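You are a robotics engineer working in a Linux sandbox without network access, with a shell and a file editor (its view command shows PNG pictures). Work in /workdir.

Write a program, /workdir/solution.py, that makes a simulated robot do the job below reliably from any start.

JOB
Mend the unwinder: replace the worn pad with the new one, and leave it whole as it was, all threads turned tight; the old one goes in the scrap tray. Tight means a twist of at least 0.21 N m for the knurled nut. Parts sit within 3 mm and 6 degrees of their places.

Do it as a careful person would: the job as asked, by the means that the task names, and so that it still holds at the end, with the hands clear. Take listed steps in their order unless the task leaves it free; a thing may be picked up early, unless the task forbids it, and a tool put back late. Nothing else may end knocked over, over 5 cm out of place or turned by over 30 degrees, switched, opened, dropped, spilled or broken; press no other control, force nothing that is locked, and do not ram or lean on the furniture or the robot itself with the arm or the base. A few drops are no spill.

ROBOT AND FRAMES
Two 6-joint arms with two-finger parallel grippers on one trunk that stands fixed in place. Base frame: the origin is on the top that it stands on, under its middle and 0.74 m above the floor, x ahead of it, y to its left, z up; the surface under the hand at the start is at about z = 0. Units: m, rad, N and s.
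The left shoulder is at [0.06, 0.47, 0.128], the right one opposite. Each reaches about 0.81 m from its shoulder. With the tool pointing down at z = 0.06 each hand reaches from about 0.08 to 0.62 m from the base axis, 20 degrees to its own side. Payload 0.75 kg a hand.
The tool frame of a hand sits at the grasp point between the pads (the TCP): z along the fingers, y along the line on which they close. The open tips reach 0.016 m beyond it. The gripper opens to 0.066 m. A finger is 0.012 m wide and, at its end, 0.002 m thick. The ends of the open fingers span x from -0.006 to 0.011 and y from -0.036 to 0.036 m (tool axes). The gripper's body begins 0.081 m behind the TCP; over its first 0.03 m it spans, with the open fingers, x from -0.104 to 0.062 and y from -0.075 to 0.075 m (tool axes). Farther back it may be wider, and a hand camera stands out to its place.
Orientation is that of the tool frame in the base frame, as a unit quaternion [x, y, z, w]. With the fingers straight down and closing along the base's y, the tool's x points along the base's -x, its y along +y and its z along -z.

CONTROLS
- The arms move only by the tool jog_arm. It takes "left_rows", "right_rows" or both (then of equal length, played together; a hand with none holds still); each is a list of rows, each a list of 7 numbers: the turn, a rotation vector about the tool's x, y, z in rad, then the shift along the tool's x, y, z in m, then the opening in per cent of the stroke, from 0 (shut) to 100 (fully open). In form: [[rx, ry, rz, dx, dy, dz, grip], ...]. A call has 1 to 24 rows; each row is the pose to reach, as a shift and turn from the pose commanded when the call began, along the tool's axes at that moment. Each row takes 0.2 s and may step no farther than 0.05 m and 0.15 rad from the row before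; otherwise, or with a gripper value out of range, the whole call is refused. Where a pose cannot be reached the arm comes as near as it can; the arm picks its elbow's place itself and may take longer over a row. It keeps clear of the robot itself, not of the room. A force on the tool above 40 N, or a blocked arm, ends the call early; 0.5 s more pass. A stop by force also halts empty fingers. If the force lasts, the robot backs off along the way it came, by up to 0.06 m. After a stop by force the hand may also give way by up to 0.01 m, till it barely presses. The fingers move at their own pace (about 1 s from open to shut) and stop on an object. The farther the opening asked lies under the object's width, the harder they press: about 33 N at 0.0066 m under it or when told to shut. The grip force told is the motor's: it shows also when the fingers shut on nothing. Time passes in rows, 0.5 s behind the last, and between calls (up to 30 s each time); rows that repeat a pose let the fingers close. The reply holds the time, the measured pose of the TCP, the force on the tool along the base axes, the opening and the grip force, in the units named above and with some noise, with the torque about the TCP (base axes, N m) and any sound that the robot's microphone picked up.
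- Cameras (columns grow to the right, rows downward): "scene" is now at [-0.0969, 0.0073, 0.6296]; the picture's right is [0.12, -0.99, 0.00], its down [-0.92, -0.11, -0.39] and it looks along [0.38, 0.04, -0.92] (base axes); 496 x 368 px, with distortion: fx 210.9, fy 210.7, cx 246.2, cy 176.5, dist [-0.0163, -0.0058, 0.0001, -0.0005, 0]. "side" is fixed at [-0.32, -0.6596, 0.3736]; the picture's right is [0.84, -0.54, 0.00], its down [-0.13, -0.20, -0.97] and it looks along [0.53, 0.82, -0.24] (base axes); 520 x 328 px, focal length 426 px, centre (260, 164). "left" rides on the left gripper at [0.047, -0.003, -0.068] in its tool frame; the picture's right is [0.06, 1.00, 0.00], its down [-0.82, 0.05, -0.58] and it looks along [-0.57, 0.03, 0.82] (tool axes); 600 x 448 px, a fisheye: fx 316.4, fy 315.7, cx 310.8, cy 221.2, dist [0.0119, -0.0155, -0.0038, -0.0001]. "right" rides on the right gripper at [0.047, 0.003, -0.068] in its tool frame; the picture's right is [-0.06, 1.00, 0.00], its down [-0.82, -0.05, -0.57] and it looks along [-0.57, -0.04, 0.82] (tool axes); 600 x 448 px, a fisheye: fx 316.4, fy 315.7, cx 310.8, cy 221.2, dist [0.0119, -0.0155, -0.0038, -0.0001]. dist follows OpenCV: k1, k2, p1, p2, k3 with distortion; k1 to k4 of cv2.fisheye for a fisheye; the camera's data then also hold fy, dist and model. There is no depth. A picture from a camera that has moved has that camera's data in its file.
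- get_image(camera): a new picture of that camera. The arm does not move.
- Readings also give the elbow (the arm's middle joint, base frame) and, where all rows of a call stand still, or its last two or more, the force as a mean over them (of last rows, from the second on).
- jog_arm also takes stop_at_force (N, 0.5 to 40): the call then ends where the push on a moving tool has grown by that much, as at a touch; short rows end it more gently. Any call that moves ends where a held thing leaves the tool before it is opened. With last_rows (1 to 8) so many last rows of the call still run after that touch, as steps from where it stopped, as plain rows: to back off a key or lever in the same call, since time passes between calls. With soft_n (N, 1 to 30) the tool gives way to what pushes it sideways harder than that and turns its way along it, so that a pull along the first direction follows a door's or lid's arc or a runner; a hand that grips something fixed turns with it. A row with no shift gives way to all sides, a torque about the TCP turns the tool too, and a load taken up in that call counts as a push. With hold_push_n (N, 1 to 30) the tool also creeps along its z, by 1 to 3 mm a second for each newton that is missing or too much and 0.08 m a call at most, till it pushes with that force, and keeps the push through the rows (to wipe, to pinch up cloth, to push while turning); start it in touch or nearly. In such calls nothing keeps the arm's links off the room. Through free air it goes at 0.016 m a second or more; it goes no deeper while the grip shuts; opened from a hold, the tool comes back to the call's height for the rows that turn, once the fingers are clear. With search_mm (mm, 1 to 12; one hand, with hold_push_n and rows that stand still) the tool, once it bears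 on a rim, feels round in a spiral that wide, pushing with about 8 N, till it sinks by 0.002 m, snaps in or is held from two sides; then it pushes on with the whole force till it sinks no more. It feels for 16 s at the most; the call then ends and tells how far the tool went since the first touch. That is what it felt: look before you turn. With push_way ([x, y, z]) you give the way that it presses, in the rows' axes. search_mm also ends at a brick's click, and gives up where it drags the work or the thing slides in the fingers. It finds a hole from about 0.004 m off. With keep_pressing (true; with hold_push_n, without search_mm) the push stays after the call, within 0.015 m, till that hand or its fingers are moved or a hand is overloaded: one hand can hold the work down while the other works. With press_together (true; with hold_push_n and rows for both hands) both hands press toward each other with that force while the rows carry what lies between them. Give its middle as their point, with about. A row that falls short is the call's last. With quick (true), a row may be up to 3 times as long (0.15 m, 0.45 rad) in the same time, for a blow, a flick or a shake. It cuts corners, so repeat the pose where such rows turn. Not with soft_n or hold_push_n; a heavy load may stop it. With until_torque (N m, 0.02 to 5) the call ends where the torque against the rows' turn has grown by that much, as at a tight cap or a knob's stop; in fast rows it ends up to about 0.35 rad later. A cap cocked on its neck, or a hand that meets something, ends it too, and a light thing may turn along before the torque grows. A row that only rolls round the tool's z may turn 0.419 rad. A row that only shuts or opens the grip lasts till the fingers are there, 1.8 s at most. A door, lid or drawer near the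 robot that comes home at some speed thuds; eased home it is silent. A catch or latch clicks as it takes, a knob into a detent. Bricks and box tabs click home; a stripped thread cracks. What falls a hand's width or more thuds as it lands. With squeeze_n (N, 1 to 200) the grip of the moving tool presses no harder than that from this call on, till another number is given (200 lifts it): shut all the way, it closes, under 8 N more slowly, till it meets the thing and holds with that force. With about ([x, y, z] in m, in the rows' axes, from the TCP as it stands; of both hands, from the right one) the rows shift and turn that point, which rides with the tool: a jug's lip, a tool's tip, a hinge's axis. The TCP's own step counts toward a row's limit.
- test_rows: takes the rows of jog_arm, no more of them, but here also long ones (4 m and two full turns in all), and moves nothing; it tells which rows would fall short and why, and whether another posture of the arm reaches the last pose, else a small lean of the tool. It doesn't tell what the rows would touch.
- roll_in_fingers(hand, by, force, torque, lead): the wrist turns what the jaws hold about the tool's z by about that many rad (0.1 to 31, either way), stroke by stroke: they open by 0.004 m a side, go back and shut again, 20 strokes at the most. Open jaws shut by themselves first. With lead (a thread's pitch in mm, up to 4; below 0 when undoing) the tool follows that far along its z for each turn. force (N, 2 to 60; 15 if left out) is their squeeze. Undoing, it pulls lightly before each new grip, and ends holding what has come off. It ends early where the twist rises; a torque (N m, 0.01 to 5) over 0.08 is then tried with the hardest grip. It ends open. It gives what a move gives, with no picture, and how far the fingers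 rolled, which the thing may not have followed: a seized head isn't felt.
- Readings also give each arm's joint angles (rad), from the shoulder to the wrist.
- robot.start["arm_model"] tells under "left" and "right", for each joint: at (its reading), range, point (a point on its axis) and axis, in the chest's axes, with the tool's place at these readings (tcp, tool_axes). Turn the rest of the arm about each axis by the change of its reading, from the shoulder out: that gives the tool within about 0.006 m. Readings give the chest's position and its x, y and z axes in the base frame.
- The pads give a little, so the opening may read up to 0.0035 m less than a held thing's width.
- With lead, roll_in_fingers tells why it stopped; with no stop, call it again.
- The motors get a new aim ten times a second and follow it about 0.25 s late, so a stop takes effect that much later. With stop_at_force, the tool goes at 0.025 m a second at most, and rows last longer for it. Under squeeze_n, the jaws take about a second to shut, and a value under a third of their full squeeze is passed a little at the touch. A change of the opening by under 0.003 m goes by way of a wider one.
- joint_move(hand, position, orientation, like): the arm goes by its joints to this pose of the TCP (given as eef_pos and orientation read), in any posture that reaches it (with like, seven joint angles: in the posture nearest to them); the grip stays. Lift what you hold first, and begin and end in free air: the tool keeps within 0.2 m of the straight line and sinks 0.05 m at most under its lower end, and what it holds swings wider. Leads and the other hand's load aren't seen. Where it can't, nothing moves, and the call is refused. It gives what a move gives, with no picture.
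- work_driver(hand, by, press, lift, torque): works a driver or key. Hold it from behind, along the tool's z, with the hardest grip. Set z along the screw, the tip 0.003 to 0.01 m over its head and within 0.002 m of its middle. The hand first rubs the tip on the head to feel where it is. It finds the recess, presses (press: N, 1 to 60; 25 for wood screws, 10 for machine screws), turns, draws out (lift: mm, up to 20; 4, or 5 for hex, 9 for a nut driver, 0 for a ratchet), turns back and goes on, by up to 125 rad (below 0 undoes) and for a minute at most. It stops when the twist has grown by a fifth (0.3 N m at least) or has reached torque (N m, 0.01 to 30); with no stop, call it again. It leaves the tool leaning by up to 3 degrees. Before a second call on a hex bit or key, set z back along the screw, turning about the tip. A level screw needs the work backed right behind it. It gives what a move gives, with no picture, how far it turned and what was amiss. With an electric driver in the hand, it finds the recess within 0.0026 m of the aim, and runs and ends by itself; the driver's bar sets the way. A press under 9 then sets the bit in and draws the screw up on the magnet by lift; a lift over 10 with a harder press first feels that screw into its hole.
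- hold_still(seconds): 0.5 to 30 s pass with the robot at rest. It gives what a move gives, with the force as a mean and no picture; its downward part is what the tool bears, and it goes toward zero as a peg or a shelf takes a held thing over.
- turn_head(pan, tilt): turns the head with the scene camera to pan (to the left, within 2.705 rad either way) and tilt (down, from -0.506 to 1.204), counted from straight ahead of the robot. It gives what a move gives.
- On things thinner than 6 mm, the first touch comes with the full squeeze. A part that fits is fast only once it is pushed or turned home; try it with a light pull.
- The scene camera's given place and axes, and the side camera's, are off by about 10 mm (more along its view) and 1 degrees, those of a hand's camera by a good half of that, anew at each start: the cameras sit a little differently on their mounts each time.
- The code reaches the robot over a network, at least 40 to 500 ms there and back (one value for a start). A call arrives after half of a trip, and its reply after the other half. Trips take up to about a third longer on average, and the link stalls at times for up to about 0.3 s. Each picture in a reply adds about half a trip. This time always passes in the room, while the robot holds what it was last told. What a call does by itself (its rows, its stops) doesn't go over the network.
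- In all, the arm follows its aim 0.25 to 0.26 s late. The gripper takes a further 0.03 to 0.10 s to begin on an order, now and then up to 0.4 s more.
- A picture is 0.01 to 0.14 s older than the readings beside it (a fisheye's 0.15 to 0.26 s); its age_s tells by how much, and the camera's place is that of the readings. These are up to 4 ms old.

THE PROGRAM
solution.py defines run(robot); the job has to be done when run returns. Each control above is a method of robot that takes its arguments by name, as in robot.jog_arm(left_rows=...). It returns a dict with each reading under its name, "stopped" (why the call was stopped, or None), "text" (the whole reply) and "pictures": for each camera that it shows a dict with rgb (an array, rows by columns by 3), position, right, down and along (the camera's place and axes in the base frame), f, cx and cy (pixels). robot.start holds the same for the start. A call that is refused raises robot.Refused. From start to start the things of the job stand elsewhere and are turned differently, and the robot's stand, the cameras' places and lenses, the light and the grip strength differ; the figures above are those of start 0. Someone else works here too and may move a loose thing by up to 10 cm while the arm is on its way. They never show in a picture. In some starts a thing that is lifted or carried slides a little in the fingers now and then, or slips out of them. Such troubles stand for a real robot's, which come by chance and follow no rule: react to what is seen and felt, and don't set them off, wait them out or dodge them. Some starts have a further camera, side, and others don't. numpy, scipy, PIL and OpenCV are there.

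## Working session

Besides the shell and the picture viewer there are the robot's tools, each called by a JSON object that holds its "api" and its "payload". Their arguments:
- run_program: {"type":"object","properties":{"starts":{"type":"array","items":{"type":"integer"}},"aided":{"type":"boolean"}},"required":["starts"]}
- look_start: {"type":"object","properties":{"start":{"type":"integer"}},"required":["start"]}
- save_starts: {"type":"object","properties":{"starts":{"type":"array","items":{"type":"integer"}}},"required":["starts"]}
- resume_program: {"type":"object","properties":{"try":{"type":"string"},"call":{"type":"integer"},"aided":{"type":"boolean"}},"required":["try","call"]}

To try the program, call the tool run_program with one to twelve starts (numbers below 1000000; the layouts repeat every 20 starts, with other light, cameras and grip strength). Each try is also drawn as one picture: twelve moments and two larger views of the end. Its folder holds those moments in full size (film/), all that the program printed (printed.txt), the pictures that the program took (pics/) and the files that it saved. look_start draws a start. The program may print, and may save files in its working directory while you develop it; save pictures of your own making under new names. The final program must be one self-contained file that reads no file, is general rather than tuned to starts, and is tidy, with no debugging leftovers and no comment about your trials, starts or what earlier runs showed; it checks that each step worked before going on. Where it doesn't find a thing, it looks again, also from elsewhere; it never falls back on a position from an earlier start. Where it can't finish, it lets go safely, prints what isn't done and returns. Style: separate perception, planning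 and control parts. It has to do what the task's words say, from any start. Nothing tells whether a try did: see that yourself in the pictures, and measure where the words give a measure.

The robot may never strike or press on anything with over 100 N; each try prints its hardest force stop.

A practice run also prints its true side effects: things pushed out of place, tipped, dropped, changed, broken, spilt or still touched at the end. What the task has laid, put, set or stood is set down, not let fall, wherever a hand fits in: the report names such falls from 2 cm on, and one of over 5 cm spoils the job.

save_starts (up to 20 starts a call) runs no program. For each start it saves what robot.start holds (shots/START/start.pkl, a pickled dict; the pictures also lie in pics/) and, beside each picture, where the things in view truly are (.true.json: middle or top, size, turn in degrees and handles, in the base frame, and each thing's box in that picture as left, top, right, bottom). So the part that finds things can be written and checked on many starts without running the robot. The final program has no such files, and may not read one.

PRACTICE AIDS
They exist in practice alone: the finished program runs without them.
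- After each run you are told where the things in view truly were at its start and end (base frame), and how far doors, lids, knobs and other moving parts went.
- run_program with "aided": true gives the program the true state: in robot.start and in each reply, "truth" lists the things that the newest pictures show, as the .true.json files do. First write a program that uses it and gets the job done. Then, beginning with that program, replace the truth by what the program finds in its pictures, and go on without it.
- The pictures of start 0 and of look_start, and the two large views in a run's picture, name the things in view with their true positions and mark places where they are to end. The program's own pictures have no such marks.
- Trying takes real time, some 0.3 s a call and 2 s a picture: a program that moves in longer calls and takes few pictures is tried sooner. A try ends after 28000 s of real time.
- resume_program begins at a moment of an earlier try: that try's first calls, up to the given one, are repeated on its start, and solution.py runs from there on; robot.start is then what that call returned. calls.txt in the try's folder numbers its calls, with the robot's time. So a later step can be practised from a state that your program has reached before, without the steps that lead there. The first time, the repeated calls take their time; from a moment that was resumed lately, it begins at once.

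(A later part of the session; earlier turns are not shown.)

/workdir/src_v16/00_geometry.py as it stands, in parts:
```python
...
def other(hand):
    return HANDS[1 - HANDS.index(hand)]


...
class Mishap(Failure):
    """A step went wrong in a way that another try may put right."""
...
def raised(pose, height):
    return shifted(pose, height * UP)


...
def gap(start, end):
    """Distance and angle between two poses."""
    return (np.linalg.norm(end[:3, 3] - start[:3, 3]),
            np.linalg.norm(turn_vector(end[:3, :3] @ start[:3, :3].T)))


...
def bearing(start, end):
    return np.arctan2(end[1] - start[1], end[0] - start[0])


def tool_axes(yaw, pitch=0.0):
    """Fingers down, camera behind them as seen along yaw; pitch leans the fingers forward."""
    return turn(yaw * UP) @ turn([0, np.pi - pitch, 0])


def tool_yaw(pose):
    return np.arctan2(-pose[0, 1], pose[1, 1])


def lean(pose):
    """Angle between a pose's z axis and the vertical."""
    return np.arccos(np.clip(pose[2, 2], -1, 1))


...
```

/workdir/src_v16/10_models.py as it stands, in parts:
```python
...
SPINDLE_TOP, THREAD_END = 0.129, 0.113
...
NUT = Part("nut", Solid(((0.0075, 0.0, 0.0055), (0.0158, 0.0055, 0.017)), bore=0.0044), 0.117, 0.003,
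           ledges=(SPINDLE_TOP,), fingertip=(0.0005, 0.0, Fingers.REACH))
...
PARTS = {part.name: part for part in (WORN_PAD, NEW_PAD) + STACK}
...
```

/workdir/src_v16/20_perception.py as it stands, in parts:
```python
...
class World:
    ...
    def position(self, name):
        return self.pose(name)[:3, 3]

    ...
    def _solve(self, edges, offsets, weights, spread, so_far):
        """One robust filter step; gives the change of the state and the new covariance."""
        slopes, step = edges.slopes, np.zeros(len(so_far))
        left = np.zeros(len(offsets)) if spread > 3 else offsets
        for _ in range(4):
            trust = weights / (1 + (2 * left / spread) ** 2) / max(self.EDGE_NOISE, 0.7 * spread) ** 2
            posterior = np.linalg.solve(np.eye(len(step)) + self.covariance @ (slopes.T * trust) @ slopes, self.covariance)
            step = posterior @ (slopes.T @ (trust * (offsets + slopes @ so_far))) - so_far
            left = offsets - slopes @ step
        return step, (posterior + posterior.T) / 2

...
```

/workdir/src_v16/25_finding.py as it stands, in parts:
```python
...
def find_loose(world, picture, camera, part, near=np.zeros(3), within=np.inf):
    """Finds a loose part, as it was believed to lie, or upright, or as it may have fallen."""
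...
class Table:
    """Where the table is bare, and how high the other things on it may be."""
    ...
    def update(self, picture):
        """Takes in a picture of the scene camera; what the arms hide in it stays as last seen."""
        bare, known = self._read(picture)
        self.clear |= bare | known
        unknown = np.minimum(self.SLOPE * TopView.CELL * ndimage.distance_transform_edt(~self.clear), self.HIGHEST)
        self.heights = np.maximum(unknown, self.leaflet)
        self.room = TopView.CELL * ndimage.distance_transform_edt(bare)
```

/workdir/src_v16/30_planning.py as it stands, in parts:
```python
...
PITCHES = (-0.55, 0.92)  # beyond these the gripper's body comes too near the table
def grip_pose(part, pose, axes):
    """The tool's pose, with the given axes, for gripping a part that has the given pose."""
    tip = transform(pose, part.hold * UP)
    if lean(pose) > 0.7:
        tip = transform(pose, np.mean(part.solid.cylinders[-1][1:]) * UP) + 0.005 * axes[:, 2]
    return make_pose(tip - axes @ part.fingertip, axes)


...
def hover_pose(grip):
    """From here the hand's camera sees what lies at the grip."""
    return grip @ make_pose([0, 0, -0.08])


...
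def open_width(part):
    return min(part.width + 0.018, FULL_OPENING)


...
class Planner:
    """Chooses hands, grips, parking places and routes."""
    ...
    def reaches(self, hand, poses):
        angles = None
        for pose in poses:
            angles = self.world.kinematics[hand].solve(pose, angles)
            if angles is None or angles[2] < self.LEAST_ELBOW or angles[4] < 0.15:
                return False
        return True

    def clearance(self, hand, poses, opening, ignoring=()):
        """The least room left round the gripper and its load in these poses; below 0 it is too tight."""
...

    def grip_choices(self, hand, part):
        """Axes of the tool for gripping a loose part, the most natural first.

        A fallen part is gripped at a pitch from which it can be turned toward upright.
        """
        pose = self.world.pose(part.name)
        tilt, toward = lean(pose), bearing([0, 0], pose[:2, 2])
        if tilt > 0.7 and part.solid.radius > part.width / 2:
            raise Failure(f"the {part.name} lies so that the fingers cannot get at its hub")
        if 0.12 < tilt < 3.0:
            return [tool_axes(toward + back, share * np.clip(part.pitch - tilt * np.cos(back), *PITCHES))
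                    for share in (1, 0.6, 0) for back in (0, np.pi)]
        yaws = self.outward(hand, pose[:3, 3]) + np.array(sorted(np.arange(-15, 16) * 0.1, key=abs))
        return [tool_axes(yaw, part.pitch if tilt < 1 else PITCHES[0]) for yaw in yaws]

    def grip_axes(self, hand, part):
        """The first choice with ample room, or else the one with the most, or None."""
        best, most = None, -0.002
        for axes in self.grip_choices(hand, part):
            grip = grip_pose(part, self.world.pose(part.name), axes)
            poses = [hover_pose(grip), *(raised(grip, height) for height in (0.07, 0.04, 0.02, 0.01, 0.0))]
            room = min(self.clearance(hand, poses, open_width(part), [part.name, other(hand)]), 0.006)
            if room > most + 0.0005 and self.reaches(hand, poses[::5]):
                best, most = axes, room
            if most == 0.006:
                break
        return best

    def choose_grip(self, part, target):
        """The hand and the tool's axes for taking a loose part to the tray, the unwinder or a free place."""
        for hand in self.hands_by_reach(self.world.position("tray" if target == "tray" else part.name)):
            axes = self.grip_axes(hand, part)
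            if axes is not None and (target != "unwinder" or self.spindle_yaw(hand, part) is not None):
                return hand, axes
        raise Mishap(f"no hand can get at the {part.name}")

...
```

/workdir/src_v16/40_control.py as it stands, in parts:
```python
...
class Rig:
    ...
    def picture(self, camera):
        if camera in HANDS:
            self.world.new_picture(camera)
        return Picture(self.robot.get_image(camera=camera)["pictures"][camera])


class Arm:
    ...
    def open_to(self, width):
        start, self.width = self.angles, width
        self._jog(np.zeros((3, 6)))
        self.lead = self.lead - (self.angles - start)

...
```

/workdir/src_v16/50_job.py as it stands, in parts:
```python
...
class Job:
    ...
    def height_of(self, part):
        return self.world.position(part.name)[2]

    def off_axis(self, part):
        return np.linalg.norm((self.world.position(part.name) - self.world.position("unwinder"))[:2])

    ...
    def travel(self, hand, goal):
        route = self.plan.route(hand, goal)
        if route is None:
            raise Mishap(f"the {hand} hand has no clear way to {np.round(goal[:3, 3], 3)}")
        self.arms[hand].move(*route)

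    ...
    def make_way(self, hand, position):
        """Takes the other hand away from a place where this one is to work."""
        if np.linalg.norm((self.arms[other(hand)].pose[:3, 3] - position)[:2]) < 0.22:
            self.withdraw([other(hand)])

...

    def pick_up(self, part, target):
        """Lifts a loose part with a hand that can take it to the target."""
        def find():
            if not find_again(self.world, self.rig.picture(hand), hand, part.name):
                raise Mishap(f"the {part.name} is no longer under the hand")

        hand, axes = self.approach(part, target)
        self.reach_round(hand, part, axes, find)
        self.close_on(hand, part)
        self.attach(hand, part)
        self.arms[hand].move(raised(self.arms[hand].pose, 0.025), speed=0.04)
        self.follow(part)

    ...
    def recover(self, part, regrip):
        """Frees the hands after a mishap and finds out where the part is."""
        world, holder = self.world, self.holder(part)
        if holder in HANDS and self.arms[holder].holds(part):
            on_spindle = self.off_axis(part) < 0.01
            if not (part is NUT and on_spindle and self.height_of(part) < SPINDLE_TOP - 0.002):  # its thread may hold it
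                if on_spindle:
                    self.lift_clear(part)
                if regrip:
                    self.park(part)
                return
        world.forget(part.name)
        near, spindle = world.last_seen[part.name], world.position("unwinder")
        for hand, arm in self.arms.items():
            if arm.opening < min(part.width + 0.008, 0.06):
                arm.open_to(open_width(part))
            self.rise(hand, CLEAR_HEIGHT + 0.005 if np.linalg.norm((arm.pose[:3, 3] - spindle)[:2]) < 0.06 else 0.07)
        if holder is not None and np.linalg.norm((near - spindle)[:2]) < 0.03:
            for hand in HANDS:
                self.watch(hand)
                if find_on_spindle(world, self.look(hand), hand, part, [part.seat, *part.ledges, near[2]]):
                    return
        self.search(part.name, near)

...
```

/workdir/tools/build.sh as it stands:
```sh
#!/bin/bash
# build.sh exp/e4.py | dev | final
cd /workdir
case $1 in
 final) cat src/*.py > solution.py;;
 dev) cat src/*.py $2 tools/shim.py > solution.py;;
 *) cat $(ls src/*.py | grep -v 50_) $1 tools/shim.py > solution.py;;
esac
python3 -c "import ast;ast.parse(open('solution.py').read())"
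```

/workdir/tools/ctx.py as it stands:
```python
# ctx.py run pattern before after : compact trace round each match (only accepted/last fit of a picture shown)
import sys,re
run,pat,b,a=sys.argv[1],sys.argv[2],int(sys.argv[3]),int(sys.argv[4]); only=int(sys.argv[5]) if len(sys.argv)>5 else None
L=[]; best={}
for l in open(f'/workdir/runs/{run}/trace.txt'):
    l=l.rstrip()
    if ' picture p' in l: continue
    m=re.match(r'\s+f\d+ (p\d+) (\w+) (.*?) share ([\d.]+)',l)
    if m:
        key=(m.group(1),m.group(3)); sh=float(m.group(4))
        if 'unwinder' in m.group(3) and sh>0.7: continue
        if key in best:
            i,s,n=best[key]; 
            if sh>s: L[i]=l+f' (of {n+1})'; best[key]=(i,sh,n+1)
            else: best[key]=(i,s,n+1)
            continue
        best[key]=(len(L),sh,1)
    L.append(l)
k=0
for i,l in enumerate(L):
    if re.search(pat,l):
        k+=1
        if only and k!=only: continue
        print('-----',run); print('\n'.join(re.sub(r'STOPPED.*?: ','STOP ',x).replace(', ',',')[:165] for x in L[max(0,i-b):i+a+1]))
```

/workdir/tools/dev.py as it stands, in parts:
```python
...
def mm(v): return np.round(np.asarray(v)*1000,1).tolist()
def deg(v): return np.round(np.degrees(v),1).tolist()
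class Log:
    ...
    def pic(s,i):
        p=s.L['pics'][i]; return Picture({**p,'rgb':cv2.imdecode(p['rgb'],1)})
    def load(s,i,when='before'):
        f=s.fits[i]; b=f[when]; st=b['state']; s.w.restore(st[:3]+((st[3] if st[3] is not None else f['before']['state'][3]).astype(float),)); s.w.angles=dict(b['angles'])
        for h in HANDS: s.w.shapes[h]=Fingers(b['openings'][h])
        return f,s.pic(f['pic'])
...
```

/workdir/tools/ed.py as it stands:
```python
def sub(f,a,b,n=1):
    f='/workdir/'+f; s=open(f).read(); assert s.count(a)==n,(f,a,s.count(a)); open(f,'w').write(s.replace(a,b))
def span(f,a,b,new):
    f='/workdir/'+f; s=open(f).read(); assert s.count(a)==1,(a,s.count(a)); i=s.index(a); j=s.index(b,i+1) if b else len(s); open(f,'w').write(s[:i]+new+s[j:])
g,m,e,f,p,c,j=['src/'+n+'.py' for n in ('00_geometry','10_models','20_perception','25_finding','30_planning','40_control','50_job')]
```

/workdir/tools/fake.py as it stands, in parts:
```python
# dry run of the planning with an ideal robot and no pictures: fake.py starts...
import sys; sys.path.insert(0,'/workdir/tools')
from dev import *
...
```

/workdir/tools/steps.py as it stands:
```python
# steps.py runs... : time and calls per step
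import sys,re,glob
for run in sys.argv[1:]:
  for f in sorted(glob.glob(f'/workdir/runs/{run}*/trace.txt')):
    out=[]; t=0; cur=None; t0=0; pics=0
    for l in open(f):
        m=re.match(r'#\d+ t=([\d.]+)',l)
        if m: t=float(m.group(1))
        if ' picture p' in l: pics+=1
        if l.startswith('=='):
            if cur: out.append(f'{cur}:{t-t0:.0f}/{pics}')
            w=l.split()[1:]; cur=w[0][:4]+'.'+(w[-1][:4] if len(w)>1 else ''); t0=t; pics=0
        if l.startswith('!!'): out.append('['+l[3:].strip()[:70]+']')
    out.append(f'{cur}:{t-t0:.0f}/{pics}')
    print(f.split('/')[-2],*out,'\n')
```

{"api": "run_program", "payload": {"starts": [2,0,6,3,12,9], "aided": true}}

```text
start 2: the program ran to its end; ended at 295 s after 159 calls; force stops 0; side effects: none; picture: runs/021_start2/film.png
truly, at the start (base frame, m): new pad middle [0.202, 0.152, 0.005], turned -43.0 degrees; spool platter middle [0.24, 0.05, 0.055], turned -90.0 degrees; sticker roll middle [0.24, 0.05, 0.06], turned -90.0 degrees; top flange middle [0.24, 0.05, 0.089], turned -90.0 degrees; spacer sleeve middle [0.24, 0.05, 0.108], turned -90.0 degrees; knurled nut middle [0.24, 0.05, 0.125], turned -90.0 degrees; pad tray top [0.29, -0.22, 0.004], turned -90.0 degrees; scrap tray middle [0.29, -0.22, 0.013], turned -90.0 degrees; unwinder leaflet middle [0.54, 0.121, 0.133], turned -96.0 degrees
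truly, at the end (base frame, m): 
DROP nut True 0.02 0.164
Trying again: dropped on purpose.
DROP sleeve True 0.067 0.172
Trying again: dropped on purpose.
Trying again: no hand can get at the sleeve.
Trying again: no hand can get at the sleeve.
Trying again: no hand can get at the sleeve.
Trying again: no hand can get at the sleeve.
Trying again: no hand can get at the sleeve.
Trying again: no hand can get at the sleeve.
Trying again: no hand can get at the sleeve.
Trying again: no hand can get at the sleeve.
Trying again: no hand can get at the sleeve.
Traceback (most recent call last):
  File "solution.py", line 1881, in run
    job.carry_out(*steps[0][1:])
    ~~~~~~~~~~~~~^^^^^^^^^^^^^^^
  File "solution.py", line 1858, in carry_out
    raise Failure("no try at it worked")
<run_path>.Failure: no try at it worked

Stopped: no try at it worked. Not done: take off the sleeve; take off the flange; take off the roll; take off the platter; put the worn pad in the scrap tray; put on the new pad; put on the platter; put on the roll; put on the flange; put on the sleeve; put on the nut; check the scrap tray and take the hands away.

start 0: the program ran to its end; ended at 345 s after 178 calls; force stops 0; side effects: none; picture: runs/021_start0/film.png
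truly, at the start (base frame, m): new pad middle [0.171, 0.25, 0.005], turned 139.0 degrees; spool platter middle [0.14, 0.05, 0.055], turned -90.0 degrees; sticker roll middle [0.14, 0.05, 0.06], turned -90.0 degrees; top flange middle [0.14, 0.05, 0.089], turned -90.0 degrees; spacer sleeve middle [0.14, 0.05, 0.108], turned -90.0 degrees; knurled nut middle [0.14, 0.05, 0.125], turned -90.0 degrees; pad tray top [0.19, -0.22, 0.004], turned -90.0 degrees; unwinder leaflet middle [0.403, 0.018, 0.133], turned -86.0 degrees; scrap tray middle [0.19, -0.22, 0.013], turned -90.0 degrees
truly, at the end (base frame, m): new pad middle [0.171, 0.25, 0.005], turned 139.0 degrees; spool platter middle [0.14, 0.05, 0.055], turned -90.0 degrees; sticker roll middle [0.14, 0.05, 0.06], turned -90.0 degrees; top flange middle [0.179, 0.151, 0.028], turned -72.0 degrees; spacer sleeve middle [0.185, 0.156, 0.009], turned -59.0 degrees; knurled nut middle [0.049, 0.185, 0.009], turned 48.0 degrees; pad tray top [0.19, -0.22, 0.004], turned -90.0 degrees; scrap tray middle [0.19, -0.22, 0.013], turned -90.0 degrees
DROP nut True 0.029 0.168
Trying again: dropped on purpose.
DROP sleeve True 0.109 0.172
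Trying again: dropped on purpose.
DROP flange True 0.085 0.174
Trying again: dropped on purpose.
                                                                        ~^^^^^^^^^^^^^^^
  File "solution.py", line 1847, in recover
    self.search(part.name, near)
    ~~~~~~~~~~~^^^^^^^^^^^^^^^^^
  File "solution.py", line 1961, in g
    trace('==', name, *[getattr(x, 'name', x if isinstance(x, str) else '') for x in a]); return f(self, *a, **k)
                                                                                                 ~^^^^^^^^^^^^^^^
  File "solution.py", line 1406, in search
    raise Failure(f"the {name} was not found")
<run_path>.Failure: the flange was not found

Stopped: the flange was not found. Not done: take off the flange; take off the roll; take off the platter; put the worn pad in the scrap tray; put on the new pad; put on the platter; put on the roll; put on the flange; put on the sleeve; put on the nut; check the scrap tray and take the hands away.

start 6: the program ran to its end; ended at 331 s after 154 calls; force stops 0; side effects: none; picture: runs/021_start6/film.png
truly, at the start (base frame, m): new pad middle [0.142, 0.178, 0.005], turned -79.0 degrees; spool platter middle [0.34, 0.05, 0.055], turned -90.0 degrees; sticker roll middle [0.34, 0.05, 0.06], turned -90.0 degrees; top flange middle [0.34, 0.05, 0.089], turned -90.0 degrees; spacer sleeve middle [0.34, 0.05, 0.108], turned -90.0 degrees; knurled nut middle [0.34, 0.05, 0.125], turned -90.0 degrees; pad tray top [0.39, -0.22, 0.004], turned -90.0 degrees; scrap tray middle [0.39, -0.22, 0.013], turned -90.0 degrees; unwinder leaflet middle [0.619, 0.112, 0.133], turned -94.0 degrees
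truly, at the end (base frame, m): new pad middle [0.142, 0.178, 0.005], turned -79.0 degrees; spool platter middle [0.34, 0.05, 0.055], turned -90.0 degrees; sticker roll middle [0.34, 0.05, 0.06], turned -90.0 degrees; top flange middle [0.34, 0.05, 0.09], turned -90.0 degrees; spacer sleeve middle [0.334, 0.116, 0.017], turned -97.0 degrees; knurled nut middle [0.378, 0.166, 0.009], turned 69.0 degrees; pad tray top [0.39, -0.22, 0.004], turned -90.0 degrees; scrap tray middle [0.39, -0.22, 0.013], turned -90.0 degrees
DROP nut True 0.122 0.157
Trying again: dropped on purpose.
DROP sleeve True 0.062 0.17
Trying again: dropped on purpose.
Trying again: no hand can get at the sleeve.
Trying again: no hand can get at the sleeve.
Trying again: no hand can get at the sleeve.
Trying again: no hand can get at the sleeve.
Trying again: no hand can get at the sleeve.
Trying again: the sleeve is not where it was.
Trying again: no hand can get at the sleeve.
Trying again: no hand can get at the sleeve.
Trying again: no hand can get at the sleeve.
Traceback (most recent call last):
  File "solution.py", line 1881, in run
    job.carry_out(*steps[0][1:])
    ~~~~~~~~~~~~~^^^^^^^^^^^^^^^
  File "solution.py", line 1858, in carry_out
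    raise Failure("no try at it worked")
<run_path>.Failure: no try at it worked

Stopped: no try at it worked. Not done: take off the sleeve; take off the flange; take off the roll; take off the platter; put the worn pad in the scrap tray; put on the new pad; put on the platter; put on the roll; put on the flange; put on the sleeve; put on the nut; check the scrap tray and take the hands away.

start 3: the program ran to its end; ended at 280 s after 164 calls; force stops 0; side effects: none; picture: runs/021_start3/film.png
truly, at the start (base frame, m): new pad middle [0.069, 0.153, 0.005], turned -99.0 degrees; spool platter middle [0.14, -0.05, 0.055], turned -90.0 degrees; sticker roll middle [0.14, -0.05, 0.06], turned -90.0 degrees; top flange middle [0.14, -0.05, 0.089], turned -90.0 degrees; spacer sleeve middle [0.14, -0.05, 0.108], turned -90.0 degrees; knurled nut middle [0.14, -0.05, 0.125], turned -90.0 degrees; pad tray top [0.19, -0.32, 0.004], turned -90.0 degrees; scrap tray middle [0.19, -0.32, 0.013], turned -90.0 degrees
truly, at the end (base frame, m): new pad middle [0.069, 0.153, 0.005], turned -99.0 degrees; spool platter middle [0.14, -0.05, 0.055], turned -90.0 degrees; sticker roll middle [0.14, -0.05, 0.06], turned -90.0 degrees; top flange middle [0.14, -0.05, 0.09], turned -90.0 degrees; spacer sleeve middle [0.172, -0.105, 0.017], turned -111.0 degrees; knurled nut middle [0.095, -0.222, 0.009], turned 73.0 degrees; pad tray top [0.19, -0.32, 0.004], turned -90.0 degrees; scrap tray middle [0.19, -0.32, 0.013], turned -90.0 degrees
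DROP nut True 0.03 0.166
Trying again: dropped on purpose.
DROP sleeve True 0.06 0.171
Trying again: dropped on purpose.
Trying again: no hand can get at the sleeve.
Trying again: no hand can get at the sleeve.
Trying again: no hand can get at the sleeve.
Trying again: no hand can get at the sleeve.
Trying again: no hand can get at the sleeve.
Trying again: no hand can get at the sleeve.
Trying again: no hand can get at the sleeve.
Trying again: no hand can get at the sleeve.
Trying again: no hand can get at the sleeve.
Traceback (most recent call last):
  File "solution.py", line 1881, in run
    job.carry_out(*steps[0][1:])
    ~~~~~~~~~~~~~^^^^^^^^^^^^^^^
  File "solution.py", line 1858, in carry_out
    raise Failure("no try at it worked")
<run_path>.Failure: no try at it worked

Stopped: no try at it worked. Not done: take off the sleeve; take off the flange; take off the roll; take off the platter; put the worn pad in the scrap tray; put on the new pad; put on the platter; put on the roll; put on the flange; put on the sleeve; put on the nut; check the scrap tray and take the hands away.

start 12: the program ran to its end; ended at 728 s after 396 calls; force stops 0; side effects: unwinder roll was dropped, not set down; unwinder platter was dropped, not set down; picture: runs/021_start12/film.png
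truly, at the start (base frame, m): new pad middle [0.189, 0.238, 0.005], turned -89.0 degrees; spool platter middle [0.19, 0.0, 0.055], turned -90.0 degrees; sticker roll middle [0.19, 0.0, 0.06], turned -90.0 degrees; top flange middle [0.19, 0.0, 0.089], turned -90.0 degrees; spacer sleeve middle [0.19, 0.0, 0.108], turned -90.0 degrees; knurled nut middle [0.19, 0.0, 0.125], turned -90.0 degrees; pad tray top [0.24, -0.27, 0.004], turned -90.0 degrees; unwinder leaflet middle [0.481, 0.059, 0.133], turned -86.0 degrees; scrap tray middle [0.24, -0.27, 0.013], turned -90.0 degrees
truly, at the end (base frame, m): new pad middle [0.19, -0.001, 0.031], turned -90.0 degrees; spool platter middle [0.332, 0.064, 0.019], turned 15.0 degrees; sticker roll middle [0.069, 0.181, 0.02], turned 97.0 degrees; top flange middle [0.26, 0.346, 0.01], turned -39.0 degrees; spacer sleeve middle [0.284, 0.117, 0.009], turned -48.0 degrees; knurled nut middle [0.112, 0.12, 0.009], turned 10.0 degrees; worn pad middle [0.244, -0.266, 0.009], turned 145.0 degrees; pad tray top [0.244, -0.27, 0.004], turned -90.0 degrees; scrap tray middle [0.244, -0.27, 0.013], turned -90.0 degrees
DROP nut True 0.126 0.168
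Trying again: dropped on purpose.
DROP sleeve True 0.043 0.168
Trying again: dropped on purpose.
DROP flange True 0.097 0.173
Trying again: dropped on purpose.
DROP roll True 0.105 0.19
Trying again: dropped on purpose.
DROP platter True 0.057 0.205
Trying again: dropped on purpose.
DROP worn pad True 0.037 0.168
Trying again: dropped on purpose.
Trying again: the right hand cannot reach [0.195 0.007 0.178].
Trying again: the right hand cannot reach [0.195 0.007 0.186].
Trying again: the right hand cannot reach [0.195 0.007 0.186].
Trying again: the right hand cannot reach [0.195 0.007 0.186].
Trying again: the right hand cannot reach [0.195 0.007 0.186].
Trying again: the right hand cannot reach [0.195 0.007 0.186].
Trying again: the right hand cannot reach [0.195 0.007 0.186].
Trying again: the right hand cannot reach [0.195 0.007 0.186].
Trying again: the right hand cannot reach [0.195 0.007 0.186].
Trying again: the right hand cannot reach [0.195 0.007 0.186].
Traceback (most recent call last):
  File "solution.py", line 1881, in run
    job.carry_out(*steps[0][1:])
    ~~~~~~~~~~~~~^^^^^^^^^^^^^^^
  File "solution.py", line 1858, in carry_out
    raise Failure("no try at it worked")
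<run_path>.Failure: no try at it worked

Stopped: no try at it worked. Not done: put on the platter; put on the roll; put on the flange; put on the sleeve; put on the nut; check the scrap tray and take the hands away.

start 9: the program ran to its end; ended at 601 s after 304 calls; force stops 0; side effects: unwinder pad worn was dropped, not set down; picture: runs/021_start9/film.png
truly, at the start (base frame, m): new pad middle [0.14, 0.209, 0.005], turned 131.0 degrees; spool platter middle [0.24, 0.05, 0.055], turned -90.0 degrees; sticker roll middle [0.24, 0.05, 0.06], turned -90.0 degrees; top flange middle [0.24, 0.05, 0.089], turned -90.0 degrees; spacer sleeve middle [0.24, 0.05, 0.108], turned -90.0 degrees; knurled nut middle [0.24, 0.05, 0.125], turned -90.0 degrees; pad tray top [0.29, -0.22, 0.004], turned -90.0 degrees; unwinder leaflet middle [0.5, 0.05, 0.133], turned -83.0 degrees; scrap tray middle [0.29, -0.22, 0.013], turned -90.0 degrees
truly, at the end (base frame, m): new pad middle [0.14, 0.209, 0.005], turned 131.0 degrees; spool platter middle [0.276, 0.327, 0.019], turned 173.0 degrees; sticker roll middle [0.146, 0.011, 0.02], turned 134.0 degrees; top flange middle [0.261, 0.187, 0.01], turned -75.0 degrees; spacer sleeve middle [0.478, 0.472, 0.01], turned -63.0 degrees; knurled nut middle [0.321, 0.162, 0.009], turned 118.0 degrees; worn pad middle [0.246, -0.022, 0.013], turned 104.0 degrees; pad tray top [0.29, -0.22, 0.004], turned -90.0 degrees; scrap tray middle [0.29, -0.22, 0.013], turned -90.0 degrees
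DROP nut True 0.073 0.166
Trying again: dropped on purpose.
Trying again: no hand can get at the nut.
Trying again: no hand can get at the nut.
Trying again: no hand can get at the nut.
Trying again: no hand can get at the nut.
DROP sleeve True 0.045 0.171
Trying again: dropped on purpose.
Trying again: no hand can get at the sleeve.
DROP flange True 0.136 0.172
Trying again: dropped on purpose.
DROP roll True 0.03 0.194
Trying again: dropped on purpose.
Trying again: the left hand was stopped (stopped in row 11 (left hand): the held thing left the tool; the commanded pose is now the measured one).
DROP platter True 0.117 0.184
Trying again: dropped on purpose.
DROP worn pad True 0.03 0.165
Trying again: dropped on purpose.
Trying again: no hand can get at the worn pad.
Trying again: no hand can get at the worn pad.
Trying again: no hand can get at the worn pad.
Trying again: no hand can get at the worn pad.
Trying again: no hand can get at the worn pad.
Trying again: no hand can get at the worn pad.
Trying again: no hand can get at the worn pad.
Trying again: no hand can get at the worn pad.
Trying again: no hand can get at the worn pad.
Traceback (most recent call last):
  File "solution.py", line 1881, in run
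    job.carry_out(*steps[0][1:])
    ~~~~~~~~~~~~~^^^^^^^^^^^^^^^
  File "solution.py", line 1858, in carry_out
    raise Failure("no try at it worked")
<run_path>.Failure: no try at it worked

Stopped: no try at it worked. Not done: put the worn pad in the scrap tray; put on the new pad; put on the platter; put on the roll; put on the flange; put on the sleeve; put on the nut; check the scrap tray and take the hands away.
```

```bash
cd /workdir; python3 tools/ctx.py 021_start12 'cannot reach' 12 3 1 | cut -c1-160; python3 tools/ctx.py 021_start9 'held thing left' 16 6 1 | cut -c1-160; python3 tools/steps.py 021_start9 | cut -c1-900
```

```text
----- 021_start12
#381 t=689.7  right 4 at [88.5,46.4,67.4] yaw 23.0 lean 0.6 open 41.9 F [0.1,4.8,1.4] Mz -0.03
#382 t=691.7  right 7 at [88.3,42.6,43.0] yaw 23.1 lean 0.5 open 41.9 F [-0.1,-6.4,-2.0] Mz 0.04
    f385 p119 right platter share 0.78 moved 0.7 0.1 mid [84.7,43.8,21.7] tilt [-4.7,-0.6] true ([84.0,42.0,23.0],5)
#384 t=693.6  right 4 at [88.7,45.9,43.4] yaw 23.1 lean 0.3 open 41.9 F [-0.1,-2.1,-0.5] Mz 0.05
#385 t=695.2  right 3 at [88.7,46.5,43.4] yaw 23.1 lean 0.5 open 23.4 F [0.4,0.4,-0.1] Mz 0.03
#386 t=697.2  right 7 at [88.8,47.8,64.2] yaw 23.1 lean 0.3 open 23.4 F [0.8,8.1,-2.5] Mz 0.09
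    f386 p120 right platter share 0.75 moved 0.9 0.2 mid [84.3,45.7,42.3] tilt [-4.8,-0.6] true ([83.0,44.0,44.0],5)
== start_on_spindle platter
#388 t=705.8  left 24 at [150.3,147.1,156.2] yaw -74.9 lean 42.0 open 65.3 F [2.1,-4.5,-0.5] Mz -0.06
#389 t=709.9  right 17 at [198.3,2.9,195.3] yaw 73.8 lean 4.7 open 23.1 F [2.1,1.1,-0.6] Mz 0.06
    f404 p121 right platter share 0.88 moved 8.0 3.5 mid [198.9,-4.0,174.4] tilt [-3.1,-13.9] true ([195.0,-1.0,175.0],14) (of 7)
    f410 p122 left platter share 0.89 moved 1.5 0.5 mid [197.2,-3.8,174.9] tilt [-3.5,-13.8] true ([195.0,-1.0,175.0],14)
!! Mishap the right hand cannot reach [0.195 0.007 0.178]
== recover platter
!! Mishap the right hand cannot reach [0.195 0.007 0.186]
== recover platter
----- 021_start9
#171 t=334.3  left 3 at [264.9,173.9,172.5] yaw -104.1 lean 6.7 open 66.2 F [2.1,-4.3,1.3] Mz 0.06
#172 t=337.6  left 13 at [211.5,184.3,129.9] yaw -68.2 lean 0.5 open 66.2 F [0.0,-1.1,-0.9] Mz 0.05
    f235 p51 left roll share 0.97 moved 2.3 0.1 mid [208.6,188.8,24.4] tilt [0.0,0.0] true ([214.0,184.0,24.0],180)
#174 t=340.6  left 8 at [210.0,184.4,74.2] yaw -62.0 lean 0.1 open 66.2 F [0.6,-0.2,-1.1] Mz 0.05
    f236 p52 left roll share 0.96 moved 0.8 0.2 mid [208.3,189.1,24.4] tilt [0.0,0.0] true ([214.0,184.0,24.0],180)
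#176 t=342.6  left 4 at [210.1,185.3,69.8] yaw -62.0 lean 0.3 open 66.2 F [1.5,-3.6,-0.9] Mz 0.06
#177 t=344.8  left 7 at [210.9,185.8,50.4] yaw -62.0 lean 0.1 open 66.2 F [0.0,0.8,-0.6] Mz -0.02
    f237 p53 left roll share 0.94 moved 1.0 0.2 mid [208.4,189.6,24.4] tilt [0.0,0.0] true ([214.0,184.0,24.0],180)
#179 t=346.8  left 4 at [210.9,184.8,50.1] yaw -62.0 lean 0.3 open 66.2 F [-0.2,0.6,1.2] Mz -0.04
#180 t=348.4  left 4 at [208.8,185.9,47.9] yaw -62.5 lean 0.3 open 66.2 F [1.1,0.2,-0.5] Mz -0.01
#181 t=350.0  left 4 at [210.3,184.9,47.9] yaw -62.2 lean 0.6 open 66.2 F [0.4,-1.0,-1.1] Mz -0.08
#182 t=351.5  left 4 at [209.5,186.3,47.9] yaw -61.8 lean 0.2 open 66.2 F [0.6,-2.4,-0.8] Mz 0.06
#183 t=353.1  left 3 at [210.3,186.0,47.9] yaw -61.7 lean 0.4 open 57.0 F [0.1,-1.8,-0.1] Mz 0.05
#184 t=355.2  left 7 at [209.0,187.0,73.2] yaw -62.0 lean 0.2 open 57.0 F [-2.1,3.1,-2.0] Mz 0.02
    f238 p54 left roll share 0.87 moved 0.4 0.3 mid [206.9,190.6,49.4] tilt [-0.2,-0.1] true ([213.0,185.0,50.0],180)
== park roll
#187 t=359.4  left 11 at [131.9,12.9,84.3] yaw -80.8 lean 0.3 open 48.0 F [0.3,-4.9,0.6] Mz 0.05 STOP the held thing left the tool; the commanded pose is now th
!! Mishap the left hand was stopped (stopped in row 11 (left hand): the held thing left the tool; the commanded pose is now the measured one)
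== recover roll
#188 t=360.9  left 3 at [132.6,12.6,84.3] yaw -80.9 lean 0.2 open 65.9 F [0.3,-4.4,0.2] Mz -0.06
== search roll
#189 t=363.7  left 10 at [116.1,106.6,172.3] yaw -81.1 lean 6.2 open 65.9 F [-0.6,-3.5,2.0] Mz 0.08
    f249 p56 left roll share 0.96 moved 10.2 11.0 mid [151.4,76.6,21.2] tilt [-10.1,-0.3] true ([162.0,74.0,25.0],169) (of 11)
021_start9 surv.:38/10 draw.unwi:16/3 unsc.left:107/8 [Mishap dropped on purpose] park.nut:10/1 reco.nut:2/0 sear.nut:2/1 [Mishap no hand can get at the nut] pick.tabl:0/0 reco.nut:0/0 sear.nut:4/1 [Mishap no hand can get at the nut] pick.tabl:0/0 reco.nut:0/0 sear.nut:3/1 [Mishap no hand can get at the nut] pick.tabl:0/0 reco.nut:0/0 sear.nut:4/1 [Mishap no hand can get at the nut] pick.tabl:0/0 reco.nut:0/0 sear.nut:4/1 draw.unwi:20/5 [Mishap dropped on purpose] park.slee:7/1 reco.slee:2/0 sear.slee:8/1 [Mishap no hand can get at the sleeve] pick.tabl:0/0 reco.slee:0/0 sear.slee:4/1 draw.unwi:29/5 [Mishap dropped on purpose] park.flan:11/1 reco.flan:2/0 sear.flan:2/1 draw.unwi:22/5 [Mishap dropped on purpose] park.roll:7/1 reco.roll:2/0 sear.roll:28/3 pick.tabl:23/4 [Mishap the left hand was stopped (stopped in row 11 (left hand): the h] park.roll:4/1 reco.roll:2/0 sear.roll:3/1 pick.t
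```

```bash
cd /workdir; python3 - <<'E'
import sys; sys.path.insert(0,'/workdir/tools')
from ed import *
span(p,"    def grip_choices(self","    def choose_grip(",'''    def grip_choices(self, hand, part):
        """Groups of tool axes for gripping a loose part, the most natural first.

        A fallen part is gripped at a pitch from which it can be turned toward upright.
        """
        pose = self.world.pose(part.name)
        tilt, toward = lean(pose), bearing([0, 0], pose[:2, 2])
        if tilt > 0.7 and part.solid.radius > part.width / 2 and part is not NUT:
            return []  # its disc is in the fingers' way
        if 0.12 < tilt < 3.0:
            return [[tool_axes(toward + back, share * np.clip(part.pitch - tilt * np.cos(back), *PITCHES))
                     for share in (1, 0.6, 0) for back in (0, np.pi)]]
        swings = np.array(sorted(np.arange(-15, 16) * 0.1, key=abs))
        outward = self.outward(hand, pose[:3, 3])
        return [[tool_axes(outward + swing, part.pitch if tilt < 1 else PITCHES[0]) for swing in swings],
                [tool_axes(outward + 1.6 * swing, pitch) for pitch in (0.0, 0.35, 0.7) for swing in swings]]

    def grip_axes(self, hand, part):
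        """The first choice with ample room, or else the roomiest of the first group that has any, or None."""
        for group in self.grip_choices(hand, part):
            best, most = None, -0.002
            for axes in group:
                grip = grip_pose(part, self.world.pose(part.name), axes)
                poses = [hover_pose(grip), *(raised(grip, height) for height in (0.07, 0.04, 0.02, 0.01, 0.0))]
                room = min(self.clearance(hand, poses, open_width(part), [part.name, other(hand)]), 0.006)
                if room > most + 0.0005 and self.reaches(hand, poses[::5]):
                    best, most = axes, room
                if most == 0.006:
                    break
            if best is not None:
                return best
        return None

''')
sub(p,"if tilt > 0.7 and part.solid.radius > part.width / 2 and part is not NUT:","if tilt > 0.7 and part.solid.radius > part.width / 2:")
span(j,"        for _ in range(4):\n            believed = self.world.pose(part.name)","    def pick_up(",'''        for looks in range(5):
            hand, axes = self.plan.choose_grip(part, target)
            believed = self.world.pose(part.name)
            hover = hover_pose(grip_pose(part, believed, axes))
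            if looks and np.less(gap(self.arms[hand].pose, hover), [0.03, 0.35]).all():
                return hand, axes
            self.make_way(hand, believed[:3, 3])
            self.arms[hand].open_to(open_width(part))
            self.travel(hand, hover)
            if not find_loose(self.world, self.rig.picture(hand), hand, part, believed[:3, 3], 0.12):
                break
        raise Mishap(f"the {part.name} is not where it was")

''')
sub(j,"            on_spindle = self.off_axis(part) < 0.01\n","            on_spindle = self.off_axis(part) < 0.01 and self.height_of(part) < SPINDLE_TOP + 0.009\n")
E
cat > /tmp/g.py <<'E'
import sys; sys.path.insert(0,'/workdir/tools')
from dev import *
import time
for run,name in (('021_start2','sleeve'),('021_start6','sleeve'),('021_start3','sleeve'),('021_start9','worn pad')):
    L=Log(run); w=L.w; scenes=[i for i,p in enumerate(L.L['pics']) if p['camera']=='scene']
    L.load(max(i for i,f in enumerate(L.fits) if f['pic']<=scenes[1]),'after'); tb=Table(w,L.pic(scenes[0])); tb.update(L.pic(scenes[1]))
    c=[i for i,f in enumerate(L.fits) if f['names']==[name]]; last=L.fits[c[-1]]['pic']; i=max((i for i in c if L.fits[i]['pic']==last),key=lambda i:L.fits[i]['share']); L.load(i,'after')
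    P=Planner(w,tb); t=time.time(); print(run,mm(w.position(name)-w.position('unwinder')),deg(lean(w.pose(name))),end=' ')
    try: h,ax=P.choose_grip(PARTS[name],'table'); print(h,deg(tool_yaw(ax)),deg(np.pi-lean(ax)),round(time.time()-t,1))
    except Exception as e: print(e)
E
python3 /tmp/g.py; python3 tools/fake.py 0 3 14; tools/build.sh final; rm -rf src_v17; cp -r src src_v17
```

```text
021_start2 [37.2, 56.0, 7.7] 0.0 left -113.6 20.1 0.4
021_start6 [-34.9, 51.2, 7.7] 0.0 left -75.3 40.1 0.4
021_start3 [31.5, -55.3, 7.7] 0.0 right 108.5 20.1 0.4
021_start9 [8.4, -70.1, 7.7] 0.0 no hand can get at the worn pad
0 l[ 5 21] l[28 35] l[38 35] l[30 45] l[43 49] T[0.0, 0.0]0/5.5/72.1 r[ 19 -21]14 l-57 l0 l0 * l0 l0 l0 2.0
3 r[ 11 -23] r[ 24 -22] r[ 36 -31] r[  5 -17] r[ 34 -45] T[8.0, -8.0]-34/0.6/9.2 r[ 22 -34] l-11 r0 r0 r0 r0 r0 1.4
14 l[17 28] l[-4 17] l[29 55] l[-1 26] l[-13  21] T[0.0, 0.0]0/5.5/58.3 r[ 18 -22]14 l-11 l0 * l0 l0 l0 l0 1.8
```

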